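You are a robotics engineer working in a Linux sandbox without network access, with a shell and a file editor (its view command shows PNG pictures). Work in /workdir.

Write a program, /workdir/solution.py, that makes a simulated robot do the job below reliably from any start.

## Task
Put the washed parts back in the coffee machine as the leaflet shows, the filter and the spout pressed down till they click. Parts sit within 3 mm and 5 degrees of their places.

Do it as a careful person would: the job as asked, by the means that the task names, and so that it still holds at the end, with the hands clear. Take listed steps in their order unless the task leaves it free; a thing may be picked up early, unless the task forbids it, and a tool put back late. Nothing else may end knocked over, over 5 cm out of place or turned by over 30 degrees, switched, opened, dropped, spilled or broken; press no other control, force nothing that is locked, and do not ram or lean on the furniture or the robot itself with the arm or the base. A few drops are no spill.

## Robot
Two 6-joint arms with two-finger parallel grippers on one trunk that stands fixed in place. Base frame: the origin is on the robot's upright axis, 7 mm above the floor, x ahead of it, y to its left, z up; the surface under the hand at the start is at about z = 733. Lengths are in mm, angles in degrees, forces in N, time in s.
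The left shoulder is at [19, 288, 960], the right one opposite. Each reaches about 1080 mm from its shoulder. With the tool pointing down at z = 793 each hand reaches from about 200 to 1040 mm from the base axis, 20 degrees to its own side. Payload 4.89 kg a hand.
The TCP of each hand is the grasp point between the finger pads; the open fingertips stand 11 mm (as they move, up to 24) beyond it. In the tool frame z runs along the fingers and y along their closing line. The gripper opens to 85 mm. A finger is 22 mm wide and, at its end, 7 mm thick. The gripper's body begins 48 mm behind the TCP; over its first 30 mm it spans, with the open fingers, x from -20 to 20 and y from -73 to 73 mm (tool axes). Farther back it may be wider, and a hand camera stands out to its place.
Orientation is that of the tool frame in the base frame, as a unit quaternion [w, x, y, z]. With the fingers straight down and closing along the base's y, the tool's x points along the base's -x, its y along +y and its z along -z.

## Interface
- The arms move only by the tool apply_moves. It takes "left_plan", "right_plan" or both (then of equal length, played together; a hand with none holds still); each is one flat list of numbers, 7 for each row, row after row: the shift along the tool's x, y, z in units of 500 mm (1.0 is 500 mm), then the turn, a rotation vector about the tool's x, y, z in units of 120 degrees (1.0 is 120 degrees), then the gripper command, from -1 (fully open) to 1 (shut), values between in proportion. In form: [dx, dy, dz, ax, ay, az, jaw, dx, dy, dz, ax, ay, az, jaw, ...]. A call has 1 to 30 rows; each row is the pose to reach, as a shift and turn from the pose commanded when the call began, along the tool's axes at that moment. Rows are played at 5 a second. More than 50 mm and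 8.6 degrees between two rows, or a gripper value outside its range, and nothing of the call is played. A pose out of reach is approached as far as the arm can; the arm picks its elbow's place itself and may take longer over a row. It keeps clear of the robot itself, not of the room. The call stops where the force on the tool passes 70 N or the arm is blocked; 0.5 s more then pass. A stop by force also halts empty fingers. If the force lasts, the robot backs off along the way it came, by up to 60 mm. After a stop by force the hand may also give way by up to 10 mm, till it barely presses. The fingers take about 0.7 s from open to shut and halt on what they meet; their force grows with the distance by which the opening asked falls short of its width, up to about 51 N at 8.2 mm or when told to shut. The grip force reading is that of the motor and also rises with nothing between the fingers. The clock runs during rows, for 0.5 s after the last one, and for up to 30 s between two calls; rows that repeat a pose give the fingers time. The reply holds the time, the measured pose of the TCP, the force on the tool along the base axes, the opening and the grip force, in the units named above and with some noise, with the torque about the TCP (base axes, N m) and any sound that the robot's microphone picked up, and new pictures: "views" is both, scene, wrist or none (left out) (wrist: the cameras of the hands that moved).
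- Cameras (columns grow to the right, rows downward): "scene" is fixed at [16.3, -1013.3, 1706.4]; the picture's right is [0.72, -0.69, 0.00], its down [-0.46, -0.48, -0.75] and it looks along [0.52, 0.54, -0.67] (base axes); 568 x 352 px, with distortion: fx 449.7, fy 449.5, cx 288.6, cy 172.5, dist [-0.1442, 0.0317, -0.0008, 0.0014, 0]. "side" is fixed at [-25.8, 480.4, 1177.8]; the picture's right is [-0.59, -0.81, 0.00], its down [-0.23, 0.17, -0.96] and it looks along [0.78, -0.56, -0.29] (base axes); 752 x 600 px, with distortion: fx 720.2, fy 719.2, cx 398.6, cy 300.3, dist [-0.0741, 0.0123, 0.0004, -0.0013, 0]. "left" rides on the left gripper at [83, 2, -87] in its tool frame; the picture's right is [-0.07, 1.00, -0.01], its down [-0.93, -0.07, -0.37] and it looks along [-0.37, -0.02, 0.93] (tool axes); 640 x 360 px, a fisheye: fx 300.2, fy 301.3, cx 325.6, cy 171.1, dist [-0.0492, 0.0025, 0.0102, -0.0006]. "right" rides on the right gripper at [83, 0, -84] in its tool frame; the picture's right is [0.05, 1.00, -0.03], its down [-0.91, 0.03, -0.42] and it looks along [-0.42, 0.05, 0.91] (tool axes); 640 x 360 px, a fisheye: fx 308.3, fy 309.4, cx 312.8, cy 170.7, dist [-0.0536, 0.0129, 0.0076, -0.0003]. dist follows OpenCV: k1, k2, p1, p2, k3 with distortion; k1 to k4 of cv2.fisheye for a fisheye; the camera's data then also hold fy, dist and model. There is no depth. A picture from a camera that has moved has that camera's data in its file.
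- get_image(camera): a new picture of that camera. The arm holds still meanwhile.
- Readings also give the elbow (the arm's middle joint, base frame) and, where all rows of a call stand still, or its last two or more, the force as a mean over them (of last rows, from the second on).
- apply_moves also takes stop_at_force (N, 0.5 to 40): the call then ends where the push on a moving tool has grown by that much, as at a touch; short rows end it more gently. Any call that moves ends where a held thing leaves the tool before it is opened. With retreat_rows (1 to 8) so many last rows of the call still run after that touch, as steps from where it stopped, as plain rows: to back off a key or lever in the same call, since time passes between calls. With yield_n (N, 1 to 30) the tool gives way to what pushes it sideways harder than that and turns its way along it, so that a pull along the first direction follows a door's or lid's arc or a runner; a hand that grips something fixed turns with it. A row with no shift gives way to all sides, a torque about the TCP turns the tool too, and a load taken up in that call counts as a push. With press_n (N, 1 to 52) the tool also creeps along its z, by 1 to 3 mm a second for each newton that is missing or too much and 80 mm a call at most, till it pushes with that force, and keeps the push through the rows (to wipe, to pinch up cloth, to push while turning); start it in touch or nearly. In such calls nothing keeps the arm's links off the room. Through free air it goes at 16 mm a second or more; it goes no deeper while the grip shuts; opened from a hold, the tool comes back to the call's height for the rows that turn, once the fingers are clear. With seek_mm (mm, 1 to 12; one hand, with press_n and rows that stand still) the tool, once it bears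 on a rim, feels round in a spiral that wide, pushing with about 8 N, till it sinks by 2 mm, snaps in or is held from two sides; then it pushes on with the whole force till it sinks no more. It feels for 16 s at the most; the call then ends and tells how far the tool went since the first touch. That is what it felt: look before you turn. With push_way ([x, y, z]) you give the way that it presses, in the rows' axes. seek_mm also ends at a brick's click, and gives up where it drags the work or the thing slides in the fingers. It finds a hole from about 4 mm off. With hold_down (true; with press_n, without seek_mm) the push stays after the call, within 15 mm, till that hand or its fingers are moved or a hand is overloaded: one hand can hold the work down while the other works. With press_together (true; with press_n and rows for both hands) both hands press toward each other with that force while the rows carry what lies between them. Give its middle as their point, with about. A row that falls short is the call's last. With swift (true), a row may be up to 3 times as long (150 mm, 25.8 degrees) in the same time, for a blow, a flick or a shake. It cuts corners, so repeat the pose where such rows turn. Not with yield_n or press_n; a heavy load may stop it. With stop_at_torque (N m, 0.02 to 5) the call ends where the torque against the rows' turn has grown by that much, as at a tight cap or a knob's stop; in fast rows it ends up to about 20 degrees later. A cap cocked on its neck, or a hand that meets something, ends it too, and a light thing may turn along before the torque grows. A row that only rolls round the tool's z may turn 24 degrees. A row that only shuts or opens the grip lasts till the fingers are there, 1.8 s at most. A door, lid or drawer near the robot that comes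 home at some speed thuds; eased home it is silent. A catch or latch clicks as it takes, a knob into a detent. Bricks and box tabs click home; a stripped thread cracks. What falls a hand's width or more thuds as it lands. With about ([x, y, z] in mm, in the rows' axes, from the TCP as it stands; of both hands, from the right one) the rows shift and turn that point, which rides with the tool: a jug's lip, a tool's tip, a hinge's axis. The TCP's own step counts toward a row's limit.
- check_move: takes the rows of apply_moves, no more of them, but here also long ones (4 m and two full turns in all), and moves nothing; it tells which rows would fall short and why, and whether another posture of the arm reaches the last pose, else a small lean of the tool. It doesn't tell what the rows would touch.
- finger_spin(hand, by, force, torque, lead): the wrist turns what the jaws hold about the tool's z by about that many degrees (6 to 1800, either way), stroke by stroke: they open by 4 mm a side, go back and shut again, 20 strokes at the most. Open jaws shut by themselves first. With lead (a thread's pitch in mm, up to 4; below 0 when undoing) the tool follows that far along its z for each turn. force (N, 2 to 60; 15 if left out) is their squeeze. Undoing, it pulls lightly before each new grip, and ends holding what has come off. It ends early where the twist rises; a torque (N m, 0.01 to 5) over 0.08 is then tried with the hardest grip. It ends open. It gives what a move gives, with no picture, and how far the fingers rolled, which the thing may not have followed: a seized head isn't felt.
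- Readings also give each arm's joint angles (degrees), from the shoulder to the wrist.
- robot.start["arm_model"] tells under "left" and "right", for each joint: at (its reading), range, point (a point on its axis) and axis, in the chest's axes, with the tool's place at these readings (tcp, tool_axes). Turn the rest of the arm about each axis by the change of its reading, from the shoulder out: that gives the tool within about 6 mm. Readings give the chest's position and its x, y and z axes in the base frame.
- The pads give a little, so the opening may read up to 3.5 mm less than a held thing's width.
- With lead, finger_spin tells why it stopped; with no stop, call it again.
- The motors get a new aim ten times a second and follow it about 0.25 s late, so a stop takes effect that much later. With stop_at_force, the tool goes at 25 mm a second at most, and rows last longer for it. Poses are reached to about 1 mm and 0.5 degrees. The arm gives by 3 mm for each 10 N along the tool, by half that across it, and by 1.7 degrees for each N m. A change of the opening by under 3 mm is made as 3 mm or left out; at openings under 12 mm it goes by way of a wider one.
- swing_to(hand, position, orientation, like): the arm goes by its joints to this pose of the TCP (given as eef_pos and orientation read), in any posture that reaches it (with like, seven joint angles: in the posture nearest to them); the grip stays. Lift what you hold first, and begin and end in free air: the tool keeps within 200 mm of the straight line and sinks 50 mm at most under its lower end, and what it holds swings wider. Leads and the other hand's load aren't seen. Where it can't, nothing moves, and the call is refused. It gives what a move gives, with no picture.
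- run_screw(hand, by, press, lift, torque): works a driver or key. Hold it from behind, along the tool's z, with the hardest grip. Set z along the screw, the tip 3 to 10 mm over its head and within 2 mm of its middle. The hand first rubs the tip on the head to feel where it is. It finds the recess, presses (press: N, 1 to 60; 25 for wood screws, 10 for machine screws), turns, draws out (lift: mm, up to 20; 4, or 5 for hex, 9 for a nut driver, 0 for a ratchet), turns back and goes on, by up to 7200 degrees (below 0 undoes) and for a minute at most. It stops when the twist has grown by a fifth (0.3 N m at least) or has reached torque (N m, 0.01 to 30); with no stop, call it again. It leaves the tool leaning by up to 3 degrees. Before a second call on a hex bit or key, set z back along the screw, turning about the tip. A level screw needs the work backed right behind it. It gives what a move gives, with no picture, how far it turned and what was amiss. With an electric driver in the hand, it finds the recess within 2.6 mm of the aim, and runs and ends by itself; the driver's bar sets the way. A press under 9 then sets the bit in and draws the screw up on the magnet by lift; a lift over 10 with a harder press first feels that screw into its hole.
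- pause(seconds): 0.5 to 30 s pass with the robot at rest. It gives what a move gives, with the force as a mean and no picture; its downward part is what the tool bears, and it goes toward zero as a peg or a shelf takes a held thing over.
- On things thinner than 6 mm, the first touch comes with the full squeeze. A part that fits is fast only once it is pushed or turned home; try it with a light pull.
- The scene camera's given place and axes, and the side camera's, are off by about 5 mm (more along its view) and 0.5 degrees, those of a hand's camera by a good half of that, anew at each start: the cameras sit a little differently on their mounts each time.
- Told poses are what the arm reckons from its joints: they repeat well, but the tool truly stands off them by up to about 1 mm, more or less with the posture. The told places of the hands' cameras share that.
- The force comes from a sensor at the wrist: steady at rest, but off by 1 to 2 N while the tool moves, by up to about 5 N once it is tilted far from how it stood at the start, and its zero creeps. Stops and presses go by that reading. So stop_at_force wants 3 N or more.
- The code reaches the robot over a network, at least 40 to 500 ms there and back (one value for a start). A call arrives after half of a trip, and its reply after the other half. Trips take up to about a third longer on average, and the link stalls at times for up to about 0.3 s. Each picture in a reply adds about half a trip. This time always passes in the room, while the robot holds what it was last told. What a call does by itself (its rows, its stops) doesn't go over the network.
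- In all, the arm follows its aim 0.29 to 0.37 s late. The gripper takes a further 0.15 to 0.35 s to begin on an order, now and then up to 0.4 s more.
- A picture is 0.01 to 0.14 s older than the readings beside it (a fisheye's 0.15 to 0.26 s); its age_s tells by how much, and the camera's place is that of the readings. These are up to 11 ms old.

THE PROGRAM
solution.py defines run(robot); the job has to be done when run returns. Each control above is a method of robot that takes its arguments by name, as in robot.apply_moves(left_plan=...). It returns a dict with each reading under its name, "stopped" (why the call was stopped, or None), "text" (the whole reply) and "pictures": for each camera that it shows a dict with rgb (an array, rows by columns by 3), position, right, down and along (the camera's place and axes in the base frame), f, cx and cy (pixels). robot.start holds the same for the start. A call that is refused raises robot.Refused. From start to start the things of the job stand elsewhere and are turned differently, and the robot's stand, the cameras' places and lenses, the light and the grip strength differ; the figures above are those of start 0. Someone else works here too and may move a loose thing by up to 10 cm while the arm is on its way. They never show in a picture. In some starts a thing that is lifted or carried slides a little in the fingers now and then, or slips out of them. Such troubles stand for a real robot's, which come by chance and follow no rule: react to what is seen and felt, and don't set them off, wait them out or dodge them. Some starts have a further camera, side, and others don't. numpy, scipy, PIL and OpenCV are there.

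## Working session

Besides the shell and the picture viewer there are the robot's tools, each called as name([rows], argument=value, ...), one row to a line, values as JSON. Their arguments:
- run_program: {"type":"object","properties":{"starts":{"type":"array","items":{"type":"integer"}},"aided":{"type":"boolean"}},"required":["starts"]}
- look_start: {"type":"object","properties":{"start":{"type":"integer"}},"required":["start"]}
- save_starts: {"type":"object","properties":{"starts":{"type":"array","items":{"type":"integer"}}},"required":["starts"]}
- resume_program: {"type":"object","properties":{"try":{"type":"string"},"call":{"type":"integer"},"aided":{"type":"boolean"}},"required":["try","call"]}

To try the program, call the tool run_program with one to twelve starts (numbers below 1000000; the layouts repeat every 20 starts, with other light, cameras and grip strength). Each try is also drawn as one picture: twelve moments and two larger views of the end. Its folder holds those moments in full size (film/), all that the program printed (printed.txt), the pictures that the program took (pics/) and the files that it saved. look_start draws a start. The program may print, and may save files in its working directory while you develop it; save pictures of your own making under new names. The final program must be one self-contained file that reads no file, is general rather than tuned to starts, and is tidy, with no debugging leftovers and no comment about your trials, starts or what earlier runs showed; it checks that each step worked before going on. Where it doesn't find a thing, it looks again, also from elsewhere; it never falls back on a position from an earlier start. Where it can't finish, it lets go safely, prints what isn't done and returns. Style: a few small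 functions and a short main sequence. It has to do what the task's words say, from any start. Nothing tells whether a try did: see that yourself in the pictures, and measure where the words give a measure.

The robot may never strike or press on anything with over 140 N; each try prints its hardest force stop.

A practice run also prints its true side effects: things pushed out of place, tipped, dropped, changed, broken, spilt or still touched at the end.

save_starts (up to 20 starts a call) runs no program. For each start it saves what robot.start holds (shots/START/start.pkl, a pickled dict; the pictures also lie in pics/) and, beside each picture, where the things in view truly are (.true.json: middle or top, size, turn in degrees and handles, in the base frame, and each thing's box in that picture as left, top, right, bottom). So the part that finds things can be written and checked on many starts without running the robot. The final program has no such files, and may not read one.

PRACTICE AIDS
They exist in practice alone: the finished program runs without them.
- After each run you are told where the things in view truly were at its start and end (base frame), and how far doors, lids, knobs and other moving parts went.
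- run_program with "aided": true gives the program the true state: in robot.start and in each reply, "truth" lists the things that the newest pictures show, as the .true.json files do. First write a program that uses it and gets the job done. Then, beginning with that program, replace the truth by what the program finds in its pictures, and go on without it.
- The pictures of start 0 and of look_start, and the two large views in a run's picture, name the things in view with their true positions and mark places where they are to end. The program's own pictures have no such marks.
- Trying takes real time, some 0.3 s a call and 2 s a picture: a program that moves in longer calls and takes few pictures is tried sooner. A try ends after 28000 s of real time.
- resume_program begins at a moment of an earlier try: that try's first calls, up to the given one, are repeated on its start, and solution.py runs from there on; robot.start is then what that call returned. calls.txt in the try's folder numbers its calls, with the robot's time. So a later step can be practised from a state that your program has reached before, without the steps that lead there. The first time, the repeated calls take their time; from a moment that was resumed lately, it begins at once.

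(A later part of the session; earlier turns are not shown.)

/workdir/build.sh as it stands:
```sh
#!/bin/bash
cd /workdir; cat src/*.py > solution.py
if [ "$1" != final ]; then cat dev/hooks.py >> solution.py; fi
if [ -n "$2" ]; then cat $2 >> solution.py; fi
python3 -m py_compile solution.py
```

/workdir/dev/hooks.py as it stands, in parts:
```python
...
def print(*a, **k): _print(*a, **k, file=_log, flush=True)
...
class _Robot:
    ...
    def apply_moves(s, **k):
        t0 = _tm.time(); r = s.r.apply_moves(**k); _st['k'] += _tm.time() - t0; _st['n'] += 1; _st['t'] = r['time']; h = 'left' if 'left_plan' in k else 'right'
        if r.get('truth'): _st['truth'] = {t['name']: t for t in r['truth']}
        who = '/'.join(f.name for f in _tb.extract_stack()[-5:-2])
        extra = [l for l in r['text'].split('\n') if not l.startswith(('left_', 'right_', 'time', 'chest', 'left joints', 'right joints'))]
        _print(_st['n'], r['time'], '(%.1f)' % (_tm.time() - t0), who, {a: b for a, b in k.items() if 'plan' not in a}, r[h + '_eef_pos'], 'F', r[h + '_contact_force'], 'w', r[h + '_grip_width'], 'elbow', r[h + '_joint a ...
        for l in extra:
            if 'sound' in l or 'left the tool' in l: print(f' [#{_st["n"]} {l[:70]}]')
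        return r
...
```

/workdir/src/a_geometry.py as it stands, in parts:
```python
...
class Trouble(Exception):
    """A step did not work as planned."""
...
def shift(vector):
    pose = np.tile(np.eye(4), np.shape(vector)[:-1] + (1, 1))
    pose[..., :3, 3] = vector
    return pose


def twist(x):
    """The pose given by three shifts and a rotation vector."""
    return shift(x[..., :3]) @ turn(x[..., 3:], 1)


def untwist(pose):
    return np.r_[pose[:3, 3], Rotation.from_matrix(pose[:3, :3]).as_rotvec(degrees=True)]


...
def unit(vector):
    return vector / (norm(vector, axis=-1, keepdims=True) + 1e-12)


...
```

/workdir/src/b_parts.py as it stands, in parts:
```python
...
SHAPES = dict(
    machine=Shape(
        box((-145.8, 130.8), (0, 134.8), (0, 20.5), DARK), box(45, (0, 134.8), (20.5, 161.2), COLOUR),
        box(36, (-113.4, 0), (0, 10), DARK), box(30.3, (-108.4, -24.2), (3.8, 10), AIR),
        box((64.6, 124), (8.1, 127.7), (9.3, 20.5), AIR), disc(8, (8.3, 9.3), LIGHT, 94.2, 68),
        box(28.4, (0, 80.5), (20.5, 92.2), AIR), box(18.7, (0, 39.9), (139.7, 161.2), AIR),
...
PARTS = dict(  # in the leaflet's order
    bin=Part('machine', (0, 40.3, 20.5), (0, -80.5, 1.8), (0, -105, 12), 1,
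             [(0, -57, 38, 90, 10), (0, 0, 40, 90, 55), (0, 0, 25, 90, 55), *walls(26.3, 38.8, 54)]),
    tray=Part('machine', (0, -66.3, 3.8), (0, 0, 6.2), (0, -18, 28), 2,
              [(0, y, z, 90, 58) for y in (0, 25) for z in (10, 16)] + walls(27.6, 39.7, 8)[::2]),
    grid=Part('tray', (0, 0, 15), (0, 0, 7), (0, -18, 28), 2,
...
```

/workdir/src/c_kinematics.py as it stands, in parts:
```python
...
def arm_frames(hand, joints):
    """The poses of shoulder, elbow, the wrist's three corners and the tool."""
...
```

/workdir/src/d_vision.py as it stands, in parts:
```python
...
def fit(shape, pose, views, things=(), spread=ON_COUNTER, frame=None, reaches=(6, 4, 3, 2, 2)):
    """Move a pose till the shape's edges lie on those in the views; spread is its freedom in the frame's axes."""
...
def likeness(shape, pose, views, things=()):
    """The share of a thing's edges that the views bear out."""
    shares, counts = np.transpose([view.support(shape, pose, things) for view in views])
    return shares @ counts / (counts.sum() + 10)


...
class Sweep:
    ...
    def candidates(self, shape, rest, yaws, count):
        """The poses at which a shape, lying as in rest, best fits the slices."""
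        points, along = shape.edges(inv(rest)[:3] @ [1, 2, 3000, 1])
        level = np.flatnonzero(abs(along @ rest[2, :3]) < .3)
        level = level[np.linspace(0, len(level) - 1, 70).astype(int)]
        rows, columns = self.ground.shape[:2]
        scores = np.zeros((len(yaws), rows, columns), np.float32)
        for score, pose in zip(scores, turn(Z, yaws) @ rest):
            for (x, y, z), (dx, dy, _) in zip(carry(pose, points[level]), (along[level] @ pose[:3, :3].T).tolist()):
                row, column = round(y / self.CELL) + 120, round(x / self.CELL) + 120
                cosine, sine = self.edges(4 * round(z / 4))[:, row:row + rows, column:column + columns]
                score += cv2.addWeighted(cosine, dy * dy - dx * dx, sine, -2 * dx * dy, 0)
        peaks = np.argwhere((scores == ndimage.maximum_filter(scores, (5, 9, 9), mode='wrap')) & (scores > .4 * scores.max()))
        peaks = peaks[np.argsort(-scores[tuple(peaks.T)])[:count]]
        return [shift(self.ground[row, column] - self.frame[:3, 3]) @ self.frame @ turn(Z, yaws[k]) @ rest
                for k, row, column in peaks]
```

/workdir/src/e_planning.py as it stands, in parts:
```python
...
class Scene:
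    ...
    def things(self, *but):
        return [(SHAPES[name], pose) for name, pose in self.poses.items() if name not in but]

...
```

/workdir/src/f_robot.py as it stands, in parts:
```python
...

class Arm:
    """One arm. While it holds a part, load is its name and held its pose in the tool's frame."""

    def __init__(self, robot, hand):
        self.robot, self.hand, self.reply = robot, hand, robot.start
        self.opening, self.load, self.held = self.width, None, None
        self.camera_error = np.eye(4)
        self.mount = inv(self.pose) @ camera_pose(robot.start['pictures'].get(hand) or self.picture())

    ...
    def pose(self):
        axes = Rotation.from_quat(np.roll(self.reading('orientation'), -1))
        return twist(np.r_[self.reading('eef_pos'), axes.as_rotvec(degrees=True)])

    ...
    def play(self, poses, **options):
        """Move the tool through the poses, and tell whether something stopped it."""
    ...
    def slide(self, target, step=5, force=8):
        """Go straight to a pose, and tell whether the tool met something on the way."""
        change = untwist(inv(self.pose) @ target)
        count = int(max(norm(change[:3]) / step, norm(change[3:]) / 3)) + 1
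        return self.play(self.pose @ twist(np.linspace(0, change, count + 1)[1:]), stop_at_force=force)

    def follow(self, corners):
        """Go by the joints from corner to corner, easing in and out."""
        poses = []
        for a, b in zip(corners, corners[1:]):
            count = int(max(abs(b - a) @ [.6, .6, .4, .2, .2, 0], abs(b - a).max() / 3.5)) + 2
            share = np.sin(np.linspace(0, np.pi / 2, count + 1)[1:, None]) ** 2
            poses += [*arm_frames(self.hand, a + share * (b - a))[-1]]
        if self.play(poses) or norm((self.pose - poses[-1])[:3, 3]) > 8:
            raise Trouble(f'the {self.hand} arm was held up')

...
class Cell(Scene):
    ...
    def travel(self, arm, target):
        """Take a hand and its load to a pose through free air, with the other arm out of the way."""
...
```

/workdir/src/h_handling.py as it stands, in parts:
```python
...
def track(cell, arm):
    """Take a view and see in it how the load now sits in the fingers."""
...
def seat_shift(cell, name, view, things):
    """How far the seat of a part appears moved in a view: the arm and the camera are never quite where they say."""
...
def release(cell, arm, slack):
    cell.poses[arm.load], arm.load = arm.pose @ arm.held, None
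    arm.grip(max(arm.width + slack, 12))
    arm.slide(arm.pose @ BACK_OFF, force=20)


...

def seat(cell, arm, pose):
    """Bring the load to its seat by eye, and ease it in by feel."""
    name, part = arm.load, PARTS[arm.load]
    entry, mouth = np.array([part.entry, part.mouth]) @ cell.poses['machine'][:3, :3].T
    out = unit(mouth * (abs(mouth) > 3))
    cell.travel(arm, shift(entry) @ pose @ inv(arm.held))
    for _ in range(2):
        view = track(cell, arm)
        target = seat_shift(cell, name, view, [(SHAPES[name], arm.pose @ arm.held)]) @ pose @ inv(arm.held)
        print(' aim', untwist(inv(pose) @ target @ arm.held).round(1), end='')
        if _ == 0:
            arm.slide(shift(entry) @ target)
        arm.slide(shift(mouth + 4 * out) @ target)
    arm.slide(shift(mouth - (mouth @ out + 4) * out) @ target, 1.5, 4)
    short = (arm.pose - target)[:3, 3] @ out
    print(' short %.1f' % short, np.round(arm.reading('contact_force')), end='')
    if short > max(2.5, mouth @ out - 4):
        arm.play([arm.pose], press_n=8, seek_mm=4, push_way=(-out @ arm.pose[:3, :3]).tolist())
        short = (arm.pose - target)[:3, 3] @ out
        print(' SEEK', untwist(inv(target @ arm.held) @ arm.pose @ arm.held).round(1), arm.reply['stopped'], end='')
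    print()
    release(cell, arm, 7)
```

View /workdir/start0/pics/000_side.png

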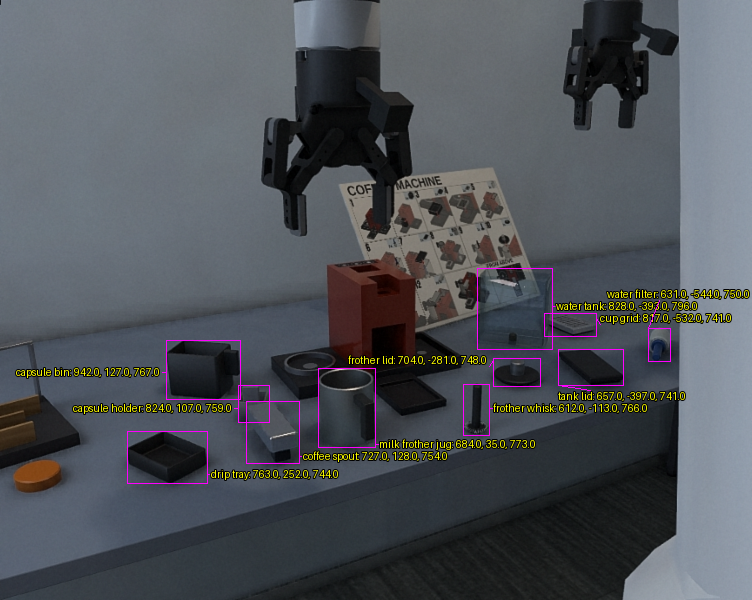

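```bash
cd /workdir && ls runs pics && ls runs/013_start1 | head -50 && tail -n 45 runs/013_start1/replies.txt | cut -c1-260 && cat dev/x1.py dev/p1.py dev/fake.py
```

```text
pics:
a.png
all_scene.png
all_side.png
b.png
hm.png
leaf1.png
leaf2.png
sv.png

runs:
002_start1
003_start0
004_start0
005_start0
006_start0
007_start0
008_start1
009_start0
009_start6
010_start1
010_start10
010_start2
010_start3
010_start4
010_start5
010_start7
010_start8
010_start9
011_start11
011_start12
011_start13
011_start14
011_start15
011_start16
011_start17
011_start18
011_start19
013_start1
013_start4
014_start1
015_start1
016_start1
calls.txt
film
film.png
log.txt
pics
printed.txt
replies.txt
s0056.pkl
s0080.pkl
s0106.pkl
solution.py
v0007.pkl
v0008.pkl
v0012.pkl
v0014.pkl
v0016.pkl
v0020.pkl
v0022.pkl
v0025.pkl
v0028.pkl
v0035.pkl
v0038.pkl
v0040.pkl
v0043.pkl
v0045.pkl
v0048.pkl
v0051.pkl
v0066.pkl
v0069.pkl
v0076.pkl
v0090.pkl
v0093.pkl
v0099.pkl
v0102.pkl
v0110.pkl
v0113.pkl
75 336.9 set_down/travel/follow {} [655.7, -366.2, 848.4] F [1.1, 0.6, -0.4] w 2.8 elbow 39.4 left joints allow a turn about the tool's z of: [160.0, -190.0]
76 338.3 _v/view/picture {'views': 'wrist'} [655.7, -366.2, 848.4] F [0.6, 0.9, -0.5] w 2.8 elbow 39.4 left joints allow a turn about the tool's z of: [160.0, -190.0]
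77 340.4 install/set_down/slide {'stop_at_force': 5} [655.4, -367.4, 829.1] F [0.5, 0.8, -0.8] w 2.8 elbow 39.0 left joints allow a turn about the tool's z of: [160.0, -190.0]
78 342.9 install/set_down/slide {'stop_at_force': 3} [655.7, -367.0, 824.1] F [0.9, 1.2, 0.5] w 2.8 elbow 38.8 left joints allow a turn about the tool's z of: [160.0, -190.0] stopped in row 9 (left hand): the force on the tool changed by as much as was asked; 
79 345.1 set_down/release/grip {} [655.7, -367.0, 824.0] F [0.6, 1.1, 0.1] w 18.9 elbow 38.8 left joints allow a turn about the tool's z of: [160.0, -190.0]
80 348.7 set_down/release/slide {'stop_at_force': 20} [642.4, -344.0, 871.8] F [0.7, 1.7, -1.1] w 18.9 elbow 47.8 left joints allow a turn about the tool's z of: [160.0, -190.0]
81 355.7 travel/travel/follow {} [697.0, -250.2, 931.5] F [0.2, 0.2, -0.7] w 18.9 elbow 55.4 left joints allow a turn about the tool's z of: [160.0, -190.0]
82 362.5 travel/travel/follow {} [739.4, 30.0, 1062.5] F [0.6, 0.4, 0.0] w 18.9 elbow 77.4 left joints allow a turn about the tool's z of: [150.0, -190.0]
83 369.3 travel/travel/follow {} [621.1, 294.0, 1125.3] F [1.5, 0.1, 0.2] w 18.9 elbow 102.8 left joints allow a turn about the tool's z of: [150.0, -190.0]
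84 376.1 travel/travel/follow {} [497.3, 391.1, 1107.5] F [1.4, -0.4, 0.4] w 18.9 elbow 119.1 left joints allow a turn about the tool's z of: [150.0, -190.0]
85 380.5 travel/travel/follow {} [479.5, 400.0, 1099.0] F [1.1, 0.0, 0.0] w 18.9 elbow 122.0 left joints allow a turn about the tool's z of: [150.0, -190.0]
86 387.9 pick/travel/follow {} [542.7, -401.7, 1093.7] F [1.4, -0.5, -0.3] w 25.9 elbow 109.8 right joints allow a turn about the tool's z of: [190.0, -150.0]
87 394.8 pick/travel/follow {} [691.7, -368.4, 995.4] F [-0.1, 0.6, 0.0] w 25.9 elbow 82.4 right joints allow a turn about the tool's z of: [200.0, -150.0]
88 401.6 pick/travel/follow {} [760.8, -316.6, 866.8] F [0.7, 0.1, -0.3] w 25.9 elbow 63.1 right joints allow a turn about the tool's z of: [200.0, -140.0]
89 404.6 pick/travel/follow {} [762.6, -314.0, 859.5] F [0.6, 0.3, -0.2] w 25.9 elbow 62.6 right joints allow a turn about the tool's z of: [200.0, -140.0]
90 406.0 _v/view/picture {'views': 'wrist'} [762.6, -314.1, 859.5] F [0.5, 0.7, -0.2] w 25.9 elbow 62.6 right joints allow a turn about the tool's z of: [200.0, -140.0]
91 408.1 install/pick/slide {'stop_at_force': 8} [756.5, -315.1, 840.9] F [0.7, 1.0, -0.1] w 25.9 elbow 64.6 right joints allow a turn about the tool's z of: [200.0, -140.0]
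92 411.0 install/pick/slide {'stop_at_force': 6} [745.7, -320.9, 807.0] F [0.6, 0.0, 0.1] w 25.9 elbow 69.8 right joints allow a turn about the tool's z of: [200.0, -140.0]
93 412.4 _v/view/picture {'views': 'wrist'} [745.7, -320.9, 807.0] F [0.5, 0.2, 0.2] w 25.9 elbow 69.8 right joints allow a turn about the tool's z of: [200.0, -140.0]
94 413.9 install/pick/slide {'stop_at_force': 8} [744.2, -321.6, 808.2] F [-0.2, 0.6, -0.6] w 25.9 elbow 70.1 right joints allow a turn about the tool's z of: [200.0, -140.0]
95 416.1 install/pick/grip {} [744.2, -321.6, 808.1] F [-0.1, 0.6, -0.6] w 10.1 elbow 70.1 right joints allow a turn about the tool's z of: [200.0, -140.0]
96 418.6 install/pick/slide {'stop_at_force': 20} [745.2, -321.4, 833.6] F [0.0, 0.8, -0.1] w 10.1 elbow 68.8 right joints allow a turn about the tool's z of: [200.0, -140.0]
97 425.7 seat/travel/follow {} [730.4, -106.8, 1020.4] F [1.6, -1.0, -1.1] w 10.1 elbow 74.4 right joints allow a turn about the tool's z of: [300.0, -40.0]
98 432.5 seat/travel/follow {} [718.5, -76.9, 839.9] F [1.9, -0.2, -0.7] w 10.1 elbow 89.2 right joints allow a turn about the tool's z of: [310.0, -30.0]
99 433.9 _v/view/picture {'views': 'wrist'} [718.5, -76.9, 839.9] F [1.4, -0.4, -0.9] w 10.1 elbow 89.2 right joints allow a turn about the tool's z of: [310.0, -30.0]
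100 435.6 install/seat/slide {'stop_at_force': 8} [717.6, -75.5, 840.9] F [2.0, -1.0, -0.3] w 10.1 elbow 89.8 right joints allow a turn about the tool's z of: [310.0, -30.0]
101 437.8 install/seat/slide {'stop_at_force': 8} [738.3, -82.4, 830.6] F [1.7, -0.5, -1.0] w 10.1 elbow 87.2 right joints allow a turn about the tool's z of: [320.0, -30.0]
102 439.2 _v/view/picture {'views': 'wrist'} [738.3, -82.4, 830.6] F [2.0, -0.6, -0.7] w 10.1 elbow 87.2 right joints allow a turn about the tool's z of: [320.0, -30.0]
103 440.8 install/seat/slide {'stop_at_force': 8} [737.1, -82.2, 830.6] F [1.9, -0.2, -0.9] w 10.1 elbow 87.6 right joints allow a turn about the tool's z of: [320.0, -30.0]
104 444.3 install/seat/slide {'stop_at_force': 4} [752.9, -87.2, 830.5] F [2.1, -0.7, -1.1] w 10.1 elbow 85.5 right joints allow a turn about the tool's z of: [320.0, -30.0] stopped in row 14 (right hand): the force on the tool changed by as much as was asked;
105 446.4 seat/release/grip {} [752.9, -87.0, 831.6] F [2.1, -0.7, -0.3] w 17.1 elbow 85.5 right joints allow a turn about the tool's z of: [320.0, -30.0]
106 450.0 seat/release/slide {'stop_at_force': 20} [734.2, -82.1, 882.7] F [2.4, -1.3, -1.8] w 17.1 elbow 86.7 right joints allow a turn about the tool's z of: [320.0, -30.0]
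107 457.1 pick/travel/follow {} [794.3, -163.5, 943.5] F [1.7, -0.9, -0.4] w 74.5 elbow 76.1 right joints allow a turn about the tool's z of: [270.0, -70.0]
108 463.9 pick/travel/follow {} [888.8, -446.9, 851.5] F [1.8, -0.2, -0.9] w 74.5 elbow 59.9 right joints allow a turn about the tool's z of: [130.0, -210.0]
109 468.1 pick/travel/follow {} [892.0, -498.4, 834.1] F [1.5, 0.4, -0.6] w 74.5 elbow 56.6 right joints allow a turn about the tool's z of: [110.0, -230.0]
110 469.6 _v/view/picture {'views': 'wrist'} [892.0, -498.4, 834.1] F [1.7, 0.5, -0.3] w 74.5 elbow 56.6 right joints allow a turn about the tool's z of: [110.0, -230.0]
111 471.7 install/pick/slide {'stop_at_force': 8} [893.7, -502.0, 814.6] F [1.2, -0.3, 0.1] w 74.5 elbow 57.6 right joints allow a turn about the tool's z of: [110.0, -230.0]
112 474.3 install/pick/slide {'stop_at_force': 6} [893.9, -508.1, 780.1] F [1.0, 0.0, -0.3] w 74.5 elbow 58.6 right joints allow a turn about the tool's z of: [110.0, -230.0]
113 475.7 _v/view/picture {'views': 'wrist'} [893.9, -508.1, 780.1] F [0.9, 0.4, -0.3] w 74.5 elbow 58.6 right joints allow a turn about the tool's z of: [110.0, -230.0]
114 477.3 install/pick/slide {'stop_at_force': 8} [893.4, -506.6, 780.3] F [1.4, 0.6, -0.7] w 74.5 elbow 58.4 right joints allow a turn about the tool's z of: [110.0, -230.0]
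115 479.5 install/pick/grip {} [893.4, -506.5, 780.4] F [1.2, 0.5, -0.3] w 58.1 elbow 58.4 right joints allow a turn about the tool's z of: [110.0, -230.0]
116 481.7 install/pick/slide {'stop_at_force': 20} [893.5, -506.7, 805.4] F [1.4, -0.4, -0.8] w 58.1 elbow 57.8 right joints allow a turn about the tool's z of: [110.0, -230.0]
117 488.8 seat/travel/follow {} [822.2, -190.2, 974.5] F [1.9, -1.1, -0.7] w 58.1 elbow 61.5 right joints allow a turn about the tool's z of: [130.0, -210.0]
118 495.6 seat/travel/follow {} [759.6, -83.9, 854.2] F [-2.9, 1.5, 37.8] w 58.1 elbow 77.4 right joints allow a turn about the tool's z of: [140.0, -210.0]
119 497.6 seat/travel/follow {} [755.7, -83.4, 830.4] F [-2.2, -0.7, 5.6] w 58.1 elbow 77.3 right joints allow a turn about the tool's z of: [140.0, -210.0] stops so far: 1, the hardest at 85 N stopped in row 6 (right hand): the force on the tool passed its li
def _run(robot):
    np.set_printoptions(precision=2)
    robot.start['pictures']['right'] = _pk.load(open('/workdir/runs/013_start1/v0102.pkl', 'rb'))['pic']; a = Arm(robot, 'right'); a.opening = 0
    C = [a.pose]
    def step(d, n=1, hold=2, **k):
        rows = [[*np.array(d) * min(1, (i + 1) / n) / ROW_UNITS, 1] for i in range(n + hold)]
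        a.reply = robot.apply_moves(right_plan=np.ravel(rows).tolist(), **k); C[0] = C[0] @ twist(np.array(d, float)); print(d, n, hold, k, untwist(inv(C[0]) @ a.pose))
    o = [0] * 6
    step(o); step([0, 0, -40, 0, 0, 0], 8); step(o); step(o); step(o, 1, 10)
    for d in ([5, 0, 0, 0, 0, 0], [-5, 0, 0, 0, 0, 0], [0, 5, 0, 0, 0, 0], [0, -5, 0, 0, 0, 0], [0, 0, 0, 0, 0, 2], [0, 0, 0, 0, 0, -2], [0, 0, 0, 2, 0, 0], [0, 0, 0, -2, 0, 0]):
        step(d, 2); step(o)
    for d in ([.4, 0, 0, 0, 0, 0], [-.4, 0, 0, 0, 0, 0], [0, .4, 0, 0, 0, 0], [0, -.4, 0, 0, 0, 0], [0, 0, 0, 0, 0, .3], [0, 0, 0, 0, 0, -.3]): step(d)
    for i in range(3): step([0, 0, 6, 0, 0, 0], 4, stop_at_force=8)
    step(o)
from off import *
import os
PARK={h: shift([480, 380 * s, 1100]) @ turn(Y, -20) @ POINTING_DOWN for h, s in SIDE.items()}
def scene_of(s):
    d=pickle.load(open(glob.glob(f'/workdir/runs/0[01]?_start{s}/survey.pkl')[0],'rb')); M,err=pickle.load(open(f'/workdir/dev/cal_{s}.pkl','rb'))
    sc=Scene(); sc.poses={n:true_pose(n,d['truth'][NAMES[n]]) for n in PARTS}; sc.counter=M[2,3]; sc.poses['machine']=M
    for n in PARTS: sc.poses[n][2,3]+=sc.counter-carry(sc.poses[n],SHAPES[n].points)[:,2].min()
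    L=d['truth']['coffee machine leaflet']; sc.poses['leaflet']=shift(L['centre'])@turn(Z,L['yaw'])@turn(X,-30)@shift([0,-15,-160])
    sc.border=ConvexHull([sc.middle(n)[:2] for n in sc.poses]).equations
    return sc
tilt=lambda T: round(np.degrees(np.arccos(np.clip(-T[2,2],-1,1))))
if __name__=='__main__':
  if len(sys.argv)<2:
    for n in PARTS: print(n,len(grasps(n,False)),sorted({(g.width,round(float(g.cost),1)) for g in grasps(n,False)})[::3],-rests(n)[:,2,:3].round(1).ravel(),len(rests(n,5)))
  for s in map(int,sys.argv[1:]):
    sc=scene_of(s); t0=time.time(); out=[]; at=dict(PARK)
    for n in PARTS:
        o=n[:6]+':'
        try:
            for k in range(4):
                h,g,a,b,last=plan(sc,n); o+='*'*plan.tight+f'{h[0].upper()}{g.width}/{tilt(a@g.pose)}'+(f'>{tilt(b@g.pose)}' if tilt(a@g.pose)!=tilt(b@g.pose) else '')
                route(sc,h,at[h],a@g.pose@BACK_OFF,hand_balls(min(85,g.width+16)))
                P=carry(inv(g.pose),SHAPES[n].points[::3])
                route(sc,h,LIFT@a@g.pose,(shift(sc.goal(n)[:3,:3]@PARTS[n].entry) if last else LIFT)@b@g.pose,np.vstack([hand_balls(g.width),np.c_[P,0*P[:,0]]]),n)
                o+='(%d,%d)'%route.last; at=dict(PARK); at[h]=b@g.pose@BACK_OFF; sc.poses[n]=b
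                if last: break
        except Trouble as e: o+='!!'+str(e)[:8]; sc.poses[n]=sc.goal(n); at=dict(PARK)
        if '*' in o or '!' in o or k>0 or os.environ.get('ALL'): out.append(o)
    print(s,*out,round(time.time()-t0),flush=True)
"""kinematic stand-in: replays the survey pictures, just to catch coding errors"""
from off import *
import os
s=int(sys.argv[1]); d,V,M=calibrated(s)
class R:
    class Refused(Exception): pass
    start=pickle.load(open(f'/workdir/shots/{s}/start.pkl','rb')); st=dict(start); n=0; rows=0
    def apply_moves(s,**k):
        h='left' if 'left_plan' in k else 'right'; rows=np.reshape(k[h+'_plan'],(-1,7)); assert len(rows)<=30 and np.isfinite(rows).all()
        P=np.array([np.eye(4),*twist(rows[:,:6]*ROW_UNITS)]); D=np.array([untwist(inv(a)@b) for a,b in zip(P,P[1:])])
        assert norm(D[:,:3],axis=1).max()<50 and norm(D[:,3:],axis=1).max()<8.6,(norm(D[:,:3],axis=1).max(),norm(D[:,3:],axis=1).max())
        T=B.read_pose(s.st,h)@P[-1]; s.st=dict(s.st); s.st[h+'_eef_pos']=T[:3,3]; s.st[h+'_orientation']=np.roll(Rotation.from_matrix(T[:3,:3]).as_quat(),1); s.st['stopped']=None
        s.st[h+'_grip_width']=(1-rows[-1,6])*42.5; R.n+=1; R.rows+=len(rows)
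        return s.st
c=Cell(R()); c.park(); _look=c.look
def lk(arm,eye,t):
    v=_look(arm,eye,t); print((arm.pose@arm.mount)[:3,3].round()-eye.round(),end=''); return v
c.look=lk; tour(c,facing(M[:3,3])); c.poses['machine']=M; c.counter=M[2,3]+10; push(c,'machine',carry(M,MACHINE_TOP)[0],3); print(R.n,R.rows/5)
```

```bash
cd /workdir && python3 - <<'E'
import re
def sub(f,a,b):
    s=open(f).read(); assert a in s,(f,a); open(f,'w').write(s.replace(a,b))
sub('src/d_vision.py',"""        level = np.flatnonzero(abs(along @ rest[2, :3]) < .3)
""","""        slopes = abs(along @ rest[2, :3])
        level = np.flatnonzero(slopes <= max(.3, np.percentile(slopes, 30)))
""")
sub('src/f_robot.py',"""            count = int(max(abs(b - a) @ [.6, .6, .4, .2, .2, 0], abs(b - a).max() / 3.5)) + 2
            share = np.sin(np.linspace(0, np.pi / 2, count + 1)[1:, None]) ** 2
            poses += [*arm_frames(self.hand, a + share * (b - a))[-1]]
""","""            marks = arm_frames(self.hand, np.linspace(a, b, 9))[-1]
            count = int(8 * max(rows_between(*pair, 46, 7.8) for pair in zip(marks, marks[1:]))) + 1
            speeds = np.convolve(np.ones(count), np.ones(min(count, 3)))
            poses += [*arm_frames(self.hand, a + np.outer(speeds.cumsum() / speeds.sum(), b - a))[-1]]
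""")
sub('src/f_robot.py',"""        change = untwist(inv(self.pose) @ target)
        count = int(max(norm(change[:3]) / step, norm(change[3:]) / 3)) + 1
        return self.play(self.pose @ twist(np.linspace(0, change, count + 1)[1:]), stop_at_force=force)
""","""        changes = np.linspace(0, untwist(inv(self.pose) @ target), int(rows_between(self.pose, target, step, 3)) + 2)
        return self.play(self.pose @ twist(changes[1:]), stop_at_force=force)
""")
sub('src/f_robot.py',"""class Arm:""","""def rows_between(start, end, step, angle):
    change = untwist(inv(start) @ end)
    return max(norm(change[:3]) / step, norm(change[3:]) / angle)


class Arm:""")
s=open('src/h_handling.py').read()
s=s[:s.index('def seat(cell')]+'''def aim(cell, arm, pose):
    """The tool pose that brings the load to a pose in its seat, as the camera shows the two now."""
    before = arm.held
    view = track(cell, arm)
    moved = seat_shift(cell, arm.load, view, [(SHAPES[arm.load], arm.pose @ arm.held)])
    print('  hand', untwist(arm.held @ inv(before)), 'seat', untwist(inv(pose) @ moved @ pose), 'like %.2f' % likeness(SHAPES[arm.load], arm.pose @ arm.held, [view], cell.things()))
    return moved @ pose @ inv(arm.held)


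def seat(cell, arm, pose):
    """Bring the load to its seat by eye, and ease it in by feel."""
    name, part = arm.load, PARTS[arm.load]
    early = pose[:3, 3] - cell.goal(name)[:3, 3]
    entry, mouth = np.array([part.entry, part.mouth]) @ cell.poses['machine'][:3, :3].T - early
    out = cell.poses['machine'][:3, :3] @ unit(np.array(part.mouth)).round()
    depth = mouth @ out
    cell.travel(arm, shift(entry) @ pose @ inv(arm.held))
    for attempt in range(3):
        target = aim(cell, arm, pose)
        arm.slide(shift(entry) @ target)
        arm.slide(shift(mouth + 7 * out) @ target)
        target = aim(cell, arm, pose)
        arm.slide(shift(mouth + 2 * out) @ target, 2)
        off = lambda: untwist(inv(target @ arm.held) @ arm.pose @ arm.held)
        print('  mouth', off(), end='')
        arm.slide(shift(mouth - (depth + 4) * out) @ target, 2, 7)
        print(' in', off(), end='')
        if (arm.pose - target)[:3, 3] @ out > 2:
            arm.play([arm.pose], press_n=10, seek_mm=4, push_way=(-out @ arm.pose[:3, :3]).tolist())
            print(' SEEK', off(), arm.reply['stopped'], end='')
        print()
        if (arm.pose - target)[:3, 3] @ out < 2.5:
            break
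        arm.slide(shift((depth + 4 - (arm.pose - target)[:3, 3] @ out) * out) @ arm.pose, force=20)
        arm.slide(shift(entry) @ target)
    else:
        raise Trouble(f'the {name} does not go in')
    release(cell, arm, 7)
    view = cell.view(arm)
    goal = seat_shift(cell, name, view, []) @ cell.goal(name)
    seen = fit(SHAPES[name], goal, [view], cell.things(name), (3, 3, 3, 3, 3, 3))
    print('  seen', untwist(inv(goal) @ seen), 'like %.2f %.2f' % tuple(likeness(SHAPES[name], p, [view], cell.things(name)) for p in (goal, seen)))
'''
open('src/h_handling.py','w').write(s)
E
sed -i "s/'left joints', 'right joints'))\]/'left joints', 'right joints')) and 'joints allow' not in l]/" dev/hooks.py; grep -n "joints allow" dev/hooks.py | cut -c1-80; ./build.sh && cd dev && OMP_NUM_THREADS=1 python3 fake.py 1
```

```text
13:        extra = [l for l in r['text'].split('\n') if not l.startswith(('left_
[0. 0. 0.][0. 0. 0.][0. 0. 0.][0. 0. 0.][0. 0. 0.][0. 0. 0.][0. 0. 0.][0. 0. 0.][0. 0. 0.][0. 0. 0.][0. 0. 0.][0. 0. 0.][0. 0. 0.][0. 0. 0.]35 63.2
```

run_program(starts=[2,3], aided=true)

```text
start 2: the program ran to its end; ended at 762 s after 254 calls; force stops 0; side effects: none; picture: runs/017_start2/film.png
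truly, at the start (base frame, mm): capsule bin middle [666.0, 10.0, 770.0], turned 179.0 degrees; drip tray middle [678.0, -113.0, 747.0], turned 0.0 degrees; cup grid middle [807.0, -249.0, 743.0], turned 10.0 degrees; water tank middle [841.0, -362.0, 798.0], turned -79.0 degrees; tank lid middle [959.0, -193.0, 743.0], turned 70.0 degrees; milk frother jug middle [787.0, 303.0, 776.0], turned 164.0 degrees; frother whisk middle [704.0, 225.0, 769.0], turned -114.0 degrees; frother lid middle [954.0, 340.0, 751.0], turned 154.0 degrees; capsule holder middle [679.0, 338.0, 762.0], turned 147.0 degrees; water filter middle [694.0, 416.0, 753.0], turned -171.0 degrees; coffee spout middle [958.0, -342.0, 757.0], turned -161.0 degrees; orange tin lid middle [664.0, 540.0, 743.0], turned -70.0 degrees; short divider middle [791.0, 581.0, 760.0], turned -73.0 degrees; short divider middle [829.0, 593.0, 760.0], turned -73.0 degrees; caddy handle middle [906.0, 616.0, 795.0], turned -73.0 degrees; blue tin lid middle [653.0, 619.0, 743.0], turned -93.0 degrees
truly, at the end (base frame, mm): capsule bin middle [876.0, 12.0, 792.0], turned -84.0 degrees; drip tray middle [780.0, 2.0, 753.0], turned -85.0 degrees; cup grid middle [802.0, -251.0, 743.0], turned 9.0 degrees; water tank middle [841.0, -362.0, 798.0], turned -79.0 degrees; tank lid middle [959.0, -193.0, 743.0], turned 70.0 degrees; milk frother jug middle [787.0, 303.0, 776.0], turned 164.0 degrees; frother whisk middle [704.0, 225.0, 769.0], turned -114.0 degrees; frother lid middle [954.0, 340.0, 751.0], turned 154.0 degrees; capsule holder middle [679.0, 338.0, 762.0], turned 147.0 degrees; water filter middle [694.0, 416.0, 753.0], turned -171.0 degrees; coffee spout middle [958.0, -342.0, 757.0], turned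 -161.0 degrees; coffee machine middle [857.0, 18.0, 817.0], turned -84.0 degrees; coffee machine leaflet middle [1147.0, -132.0, 868.0], turned -87.0 degrees; orange tin lid middle [664.0, 540.0, 743.0], turned -70.0 degrees

start 3: the program ran to its end; ended at 730 s after 280 calls; force stops 0; side effects: none; picture: runs/017_start3/film.png
truly, at the start (base frame, mm): capsule bin middle [637.0, -357.0, 784.0], turned 3.0 degrees; drip tray middle [705.0, -443.0, 761.0], turned -20.0 degrees; cup grid middle [690.0, -563.0, 757.0], turned 115.0 degrees; water tank middle [712.0, -667.0, 812.0], turned 139.0 degrees; tank lid middle [843.0, -494.0, 757.0], turned -105.0 degrees; milk frother jug middle [916.0, 73.0, 790.0], turned -143.0 degrees; frother whisk middle [1032.0, -209.0, 783.0], turned 165.0 degrees; frother lid middle [670.0, -87.0, 765.0], turned 71.0 degrees; capsule holder middle [848.0, 187.0, 776.0], turned -126.0 degrees; water filter middle [574.0, -484.0, 767.0], turned 161.0 degrees; coffee spout middle [844.0, -37.0, 771.0], turned 78.0 degrees; coffee machine middle [820.0, -248.0, 831.0], turned -100.0 degrees
truly, at the end (base frame, mm): capsule bin middle [837.0, -258.0, 806.0], turned -100.0 degrees; drip tray middle [742.0, -243.0, 767.0], turned 81.0 degrees; cup grid middle [742.0, -243.0, 779.0], turned 81.0 degrees; water tank middle [860.0, -358.0, 822.0], turned 81.0 degrees; tank lid middle [840.0, -536.0, 757.0], turned -103.0 degrees; milk frother jug middle [916.0, 73.0, 790.0], turned -143.0 degrees; frother whisk middle [1032.0, -209.0, 783.0], turned 165.0 degrees; frother lid middle [670.0, -87.0, 765.0], turned 71.0 degrees; capsule holder middle [848.0, 187.0, 776.0], turned -126.0 degrees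; water filter middle [860.0, -358.0, 818.0], turned 48.0 degrees; coffee spout middle [844.0, -37.0, 771.0], turned 78.0 degrees; coffee machine middle [820.0, -248.0, 831.0], turned -100.0 degrees; coffee machine leaflet middle [1096.0, -582.0, 882.0], turned -104.0 degrees
```

```bash
cd /workdir; cat runs/017_start2/log.txt | cut -c1-260; echo; cat runs/017_start3/log.txt | cut -c1-260
```

```text
#37 t106 bin left w10 tilt 20>20 [886.  13. 756.]
the bin is not where it was
 search #45 bin [635.2  88.7 769.3] up [-0. -0. -1.]
#55 t180 bin left w55 tilt 70>56 [731. 105. 768.]
the bin is not where it was
 search #64 bin [635.6  89.3 769.3] up [-0.  0.  1.]
#74 t239 bin left w10 tilt 20>20 [886.  13. 756.]
 [#83 stopped in row 12 (left hand): the held thing left the tool; the comma]
the bin is not where it was
 search #83 bin [694.9  57.6 769.3] up [-0.  0.  1.]
#93 t294 bin left w10 tilt 20>20 [886.  13. 756.]
  hand [ 0.8  0.   3.4  0.  -4.4  0. ] seat [-0.1  2.1  0.7  0.1  0.1  0. ] like 0.34
  hand [ 0.2  0.  -0.1 -0.1 -1.4  0. ] seat [-0.2  2.   0.8  0.1  0.1  0.1] like 0.25
  mouth [  1.1 -83.7   1.5  -0.4  -0.   -0.4] in [  1.  -83.5   1.9  -0.5   0.1  -0.4] SEEK [  0.3 -79.9   3.6  -1.5   0.2   0.2] None
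  hand [-1.5  0.   3.5 -0.1  4.3  0. ] seat [-0.2  1.9  0.7  0.1  0.   0.1] like 0.46
  hand [-1.3  0.2  1.3 -0.2 -0.   0. ] seat [-0.3  2.1  0.7  0.1  0.1  0.1] like 0.46
  mouth [ -0.7 -82.9   1.5  -0.    0.2   0.2] in [-0.3 -0.5  1.8 -0.6  0.3  0.1]
  seen [-0.8 -2.8  1.5 -1.7  0.2  0.4] like 0.56 0.65
#121 t384 tray right w58 tilt 10>10 [779.   3. 739.]
  hand [ 1.1  0.7  0.2 -0.1 -1.4 -0.1] seat [ 0.2 -1.   0.5 -0.1 -0.   0. ] like 0.54
  hand [-0.   0.1 -0.1  0.2 -0.  -0.1] seat [-0.1 -1.6  0.3 -0.1  0.   0. ] like 0.57
  mouth [-0.9 -0.3  7.6  0.2  0.3 -0.4] in [-0.4 -0.7  1.9 -0.6  0.  -0.4]
  seen [-0.1 -1.2  2.1 -1.3  0.3 -0.1] like 0.69 0.71
#140 t434 grid right w58 tilt 0>0 [779.   3. 754.]
the grid is not where it was
 search #149 grid [ 815.8 -247.8  742.8] up [0. 0. 1.]
#159 t489 grid right w58 tilt 0>0 [779.   3. 754.]
the grid is not where it was
 search #168 grid [ 813.  -248.1  742.8] up [-0.  0.  1.]
#178 t543 grid right w58 tilt 0>0 [779.   3. 754.]
the grid is not where it was
 search #187 grid [ 807.2 -248.8  742.8] up [ 0. -0.  1.]
#197 t598 grid right w58 tilt 0>0 [779.   3. 754.]
 [#204 stopped in row 1 (right hand): the held thing left the tool; the comma]
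the grid is not where it was
 search #206 grid [ 791.  -251.8  742.8] up [0. 0. 1.]
#216 t652 grid right w58 tilt 0>0 [779.   3. 754.]
the grid is not where it was
 search #225 grid [ 805.7 -249.6  742.8] up [-0.  0.  1.]
#235 t707 grid right w58 tilt 0>0 [779.   3. 754.]
the grid is not where it was
 search #244 grid [ 801.5 -251.2  742.8] up [-0.  0.  1.]
Traceback (most recent call last):
  File "solution.py", line 1154, in run
    try: _run(_Robot(robot))
         ~~~~^^^^^^^^^^^^^^^
  File "solution.py", line 1118, in run
    install(cell, name)
    ~~~~~~~^^^^^^^^^^^^
  File "solution.py", line 1111, in install
    raise Trouble(name)
<run_path>.Trouble: grid

calls 254 sim 762.1 real 580 in calls 520

#37 t98 bin right w10 tilt 20>20 [ 848. -260.  771.]
  hand [ 0.9  0.2  0.2 -0.2  0.1 -0.1] seat [ 0.4  0.9  0.2  0.1 -0.   0. ] like 0.34
  hand [-1.7  0.2  1.9 -0.3 -0.3 -0.1] seat [ 0.2  0.7 -0.   0.  -0.   0. ] like 0.48
  mouth [ -0.3 -82.4   2.3   0.3   0.    0.3] in [0.1 2.1 1.5 0.1 0.  0. ]
  seen [ 1.1 -2.9  1.9 -0.9 -0.8 -1.3] like 0.40 0.59
#56 t164 tray right w58 tilt 10>10 [ 743. -242.  754.]
  hand [ 0.2  0.2  1.5 -0.1 -0.   0. ] seat [-0.2 -0.3  0.1 -0.   0.  -0. ] like 0.33
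  hand [-0.2  0.2 -0.5 -0.1 -1.4 -0. ] seat [-0.1 -0.6 -0.1 -0.   0.  -0. ] like 0.34
  mouth [ 0.   0.4  7.6  0.1 -0.  -0.1] in [ 0.2 -0.5  1.6 -0.  -0.  -0.1]
  seen [-0.  -1.3  1.5 -1.2  0.5  0. ] like 0.47 0.53
#74 t205 grid right w58 tilt 10>10 [ 743. -242.  769.]
  hand [-2.4 -0.   1.5  0.1  0.   0.2] seat [-0.2 -0.6  0.2 -0.   0.   0.1] like 0.65
  hand [ 0.  -0.1  0.6  0.1 -0.2  0.1] seat [-0.8 -0.8 -0.1 -0.   0.   0.3] like 0.62
  mouth [-0.3 -0.2  9.  -0.   0.  -0.3] in [-0.2 -0.6  1.6 -0.2  0.  -0.1]
  seen [-0.1 -0.6  1.3 -2.3  0.3  0.4] like 0.69 0.74
#92 t244 tank right w3 tilt 0>0 [ 860. -357.  760.]
  hand [ 0.5  0.7 -0.1  0.9 -0.7  0.2] seat [-0.  -0.1  0.   0.   0.   0.1] like 0.48
  hand [-0.4 -0.4 -1.9 -0.2 -0.7 -0.8] seat [ 0.1 -0.1  0.2 -0.  -0.   0.1] like 0.50
  mouth [ 0.6  0.4 13.6 -0.  -0.2  0.1] in [ 0.9  1.  12.   0.3 -0.   0.1] SEEK [ 1.1  2.7  2.5  1.  -0.5  0.5] stopped in row 3 (right hand): it sank and bears again, or is held from two sides; the commanded pose is now the measured one
  hand [-0.7 -0.1  1.4 -0.1  1.3  0.1] seat [ 0.  -0.1  0.1 -0.   0.   0.2] like 0.53
  hand [ 0.4 -0.6 -1.9  0.  -1.3 -0.8] seat [ 0.1  0.1  0.1  0.  -0.   0.1] like 0.52
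  mouth [ 1.   0.4 13.4  0.4 -0.4  0.2] in [ 1.   1.6 12.1  0.5 -0.2  0.2] SEEK [ 2.1  2.6  3.2  0.9 -0.4  0.5] stopped in row 3 (right hand): it sank and bears again, or is held from two sides; the commanded pose is now the measured one
  hand [ 0.1 -0.  -0.1  0.3  1.1  0.1] seat [ 0.1 -0.2  0.3 -0.   0.   0.2] like 0.44
  hand [-0.2 -0.1  1.3 -0.7 -0.2  0.1] seat [-0.1 -0.1  0.1  0.  -0.   0.1] like 0.51
  mouth [-0.5 -0.3 13.1  0.1  0.1  0.2] in [ 1.2  1.1  2.1  0.3 -0.3  0.2] SEEK [ 2.2  1.2  2.1 -0.5  0.6  0.6] None
  seen [ 0.1 -1.4  0.6 -0.4 -0.1  0.8] like 0.42 0.48
#129 t333 filter right w34 tilt 30>60 [ 670. -455.  750.]
#143 t368 filter right w13 tilt 0>0 [ 860. -357.  763.]
  hand [ 1.6  0.1  0.6 -0.1 -0.4 -0. ] seat [-1.2 -1.  -0.4 -0.1  0.   1.6] like 0.53
  hand [ 3.  -0.   1.8  0.2 -2.1  0. ] seat [ 1.2 -0.9 -0.3 -0.1  0.   0. ] like 0.40
  mouth [ 0.2  0.  13.7 -0.  -0.  -0. ] in [-0.2 -0.5 12.  -0.  -0.  -0. ] SEEK [-0.3  0.4  1.   0.2  0.4 -0. ] stopped in row 3 (right hand): it sank and bears again, or is held from two sides; the commanded pose is now the measured one
  seen [0.8 0.6 1.1 0.2 0.4 0. ] like 0.42 0.49
 pressed 1.0653048509345808
#166 t433 tank_lid right w58 tilt 0>0 [ 860. -357.  878.]
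the tank_lid is not where it was
 search #175 tank_lid [ 834.3 -529.5  757.8] up [0. 0. 1.]
#185 t481 tank_lid right w58 tilt 0>0 [ 860. -357.  878.]
the tank_lid is not where it was
 search #194 tank_lid [ 828.3 -567.1  757.8] up [0. 0. 1.]
#204 t531 tank_lid right w58 tilt 0>0 [ 860. -357.  878.]
the tank_lid is not where it was
 search #213 tank_lid [ 835.  -542.2  757.8] up [-0.  0.  1.]
#223 t580 tank_lid right w58 tilt 0>0 [ 860. -357.  878.]
 [#230 stopped in row 1 (right hand): the held thing left the tool; the comma]
the tank_lid is not where it was
 search #232 tank_lid [ 840.3 -525.7  757.8] up [-0.  0.  1.]
#242 t628 tank_lid right w58 tilt 0>0 [ 860. -357.  878.]
 [#249 stopped in row 1 (right hand): the held thing left the tool; the comma]
the tank_lid is not where it was
 search #251 tank_lid [ 836.7 -545.8  757.8] up [0. 0. 1.]
#261 t676 tank_lid right w58 tilt 0>0 [ 860. -357.  878.]
the tank_lid is not where it was
 search #270 tank_lid [ 839.8 -535.8  757.8] up [0. 0. 1.]
Traceback (most recent call last):
  File "solution.py", line 1154, in run
    try: _run(_Robot(robot))
         ~~~~^^^^^^^^^^^^^^^
  File "solution.py", line 1118, in run
    install(cell, name)
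    ~~~~~~~^^^^^^^^^^^^
  File "solution.py", line 1111, in install
    raise Trouble(name)
<run_path>.Trouble: tank_lid

calls 280 sim 729.7 real 579 in calls 539
```

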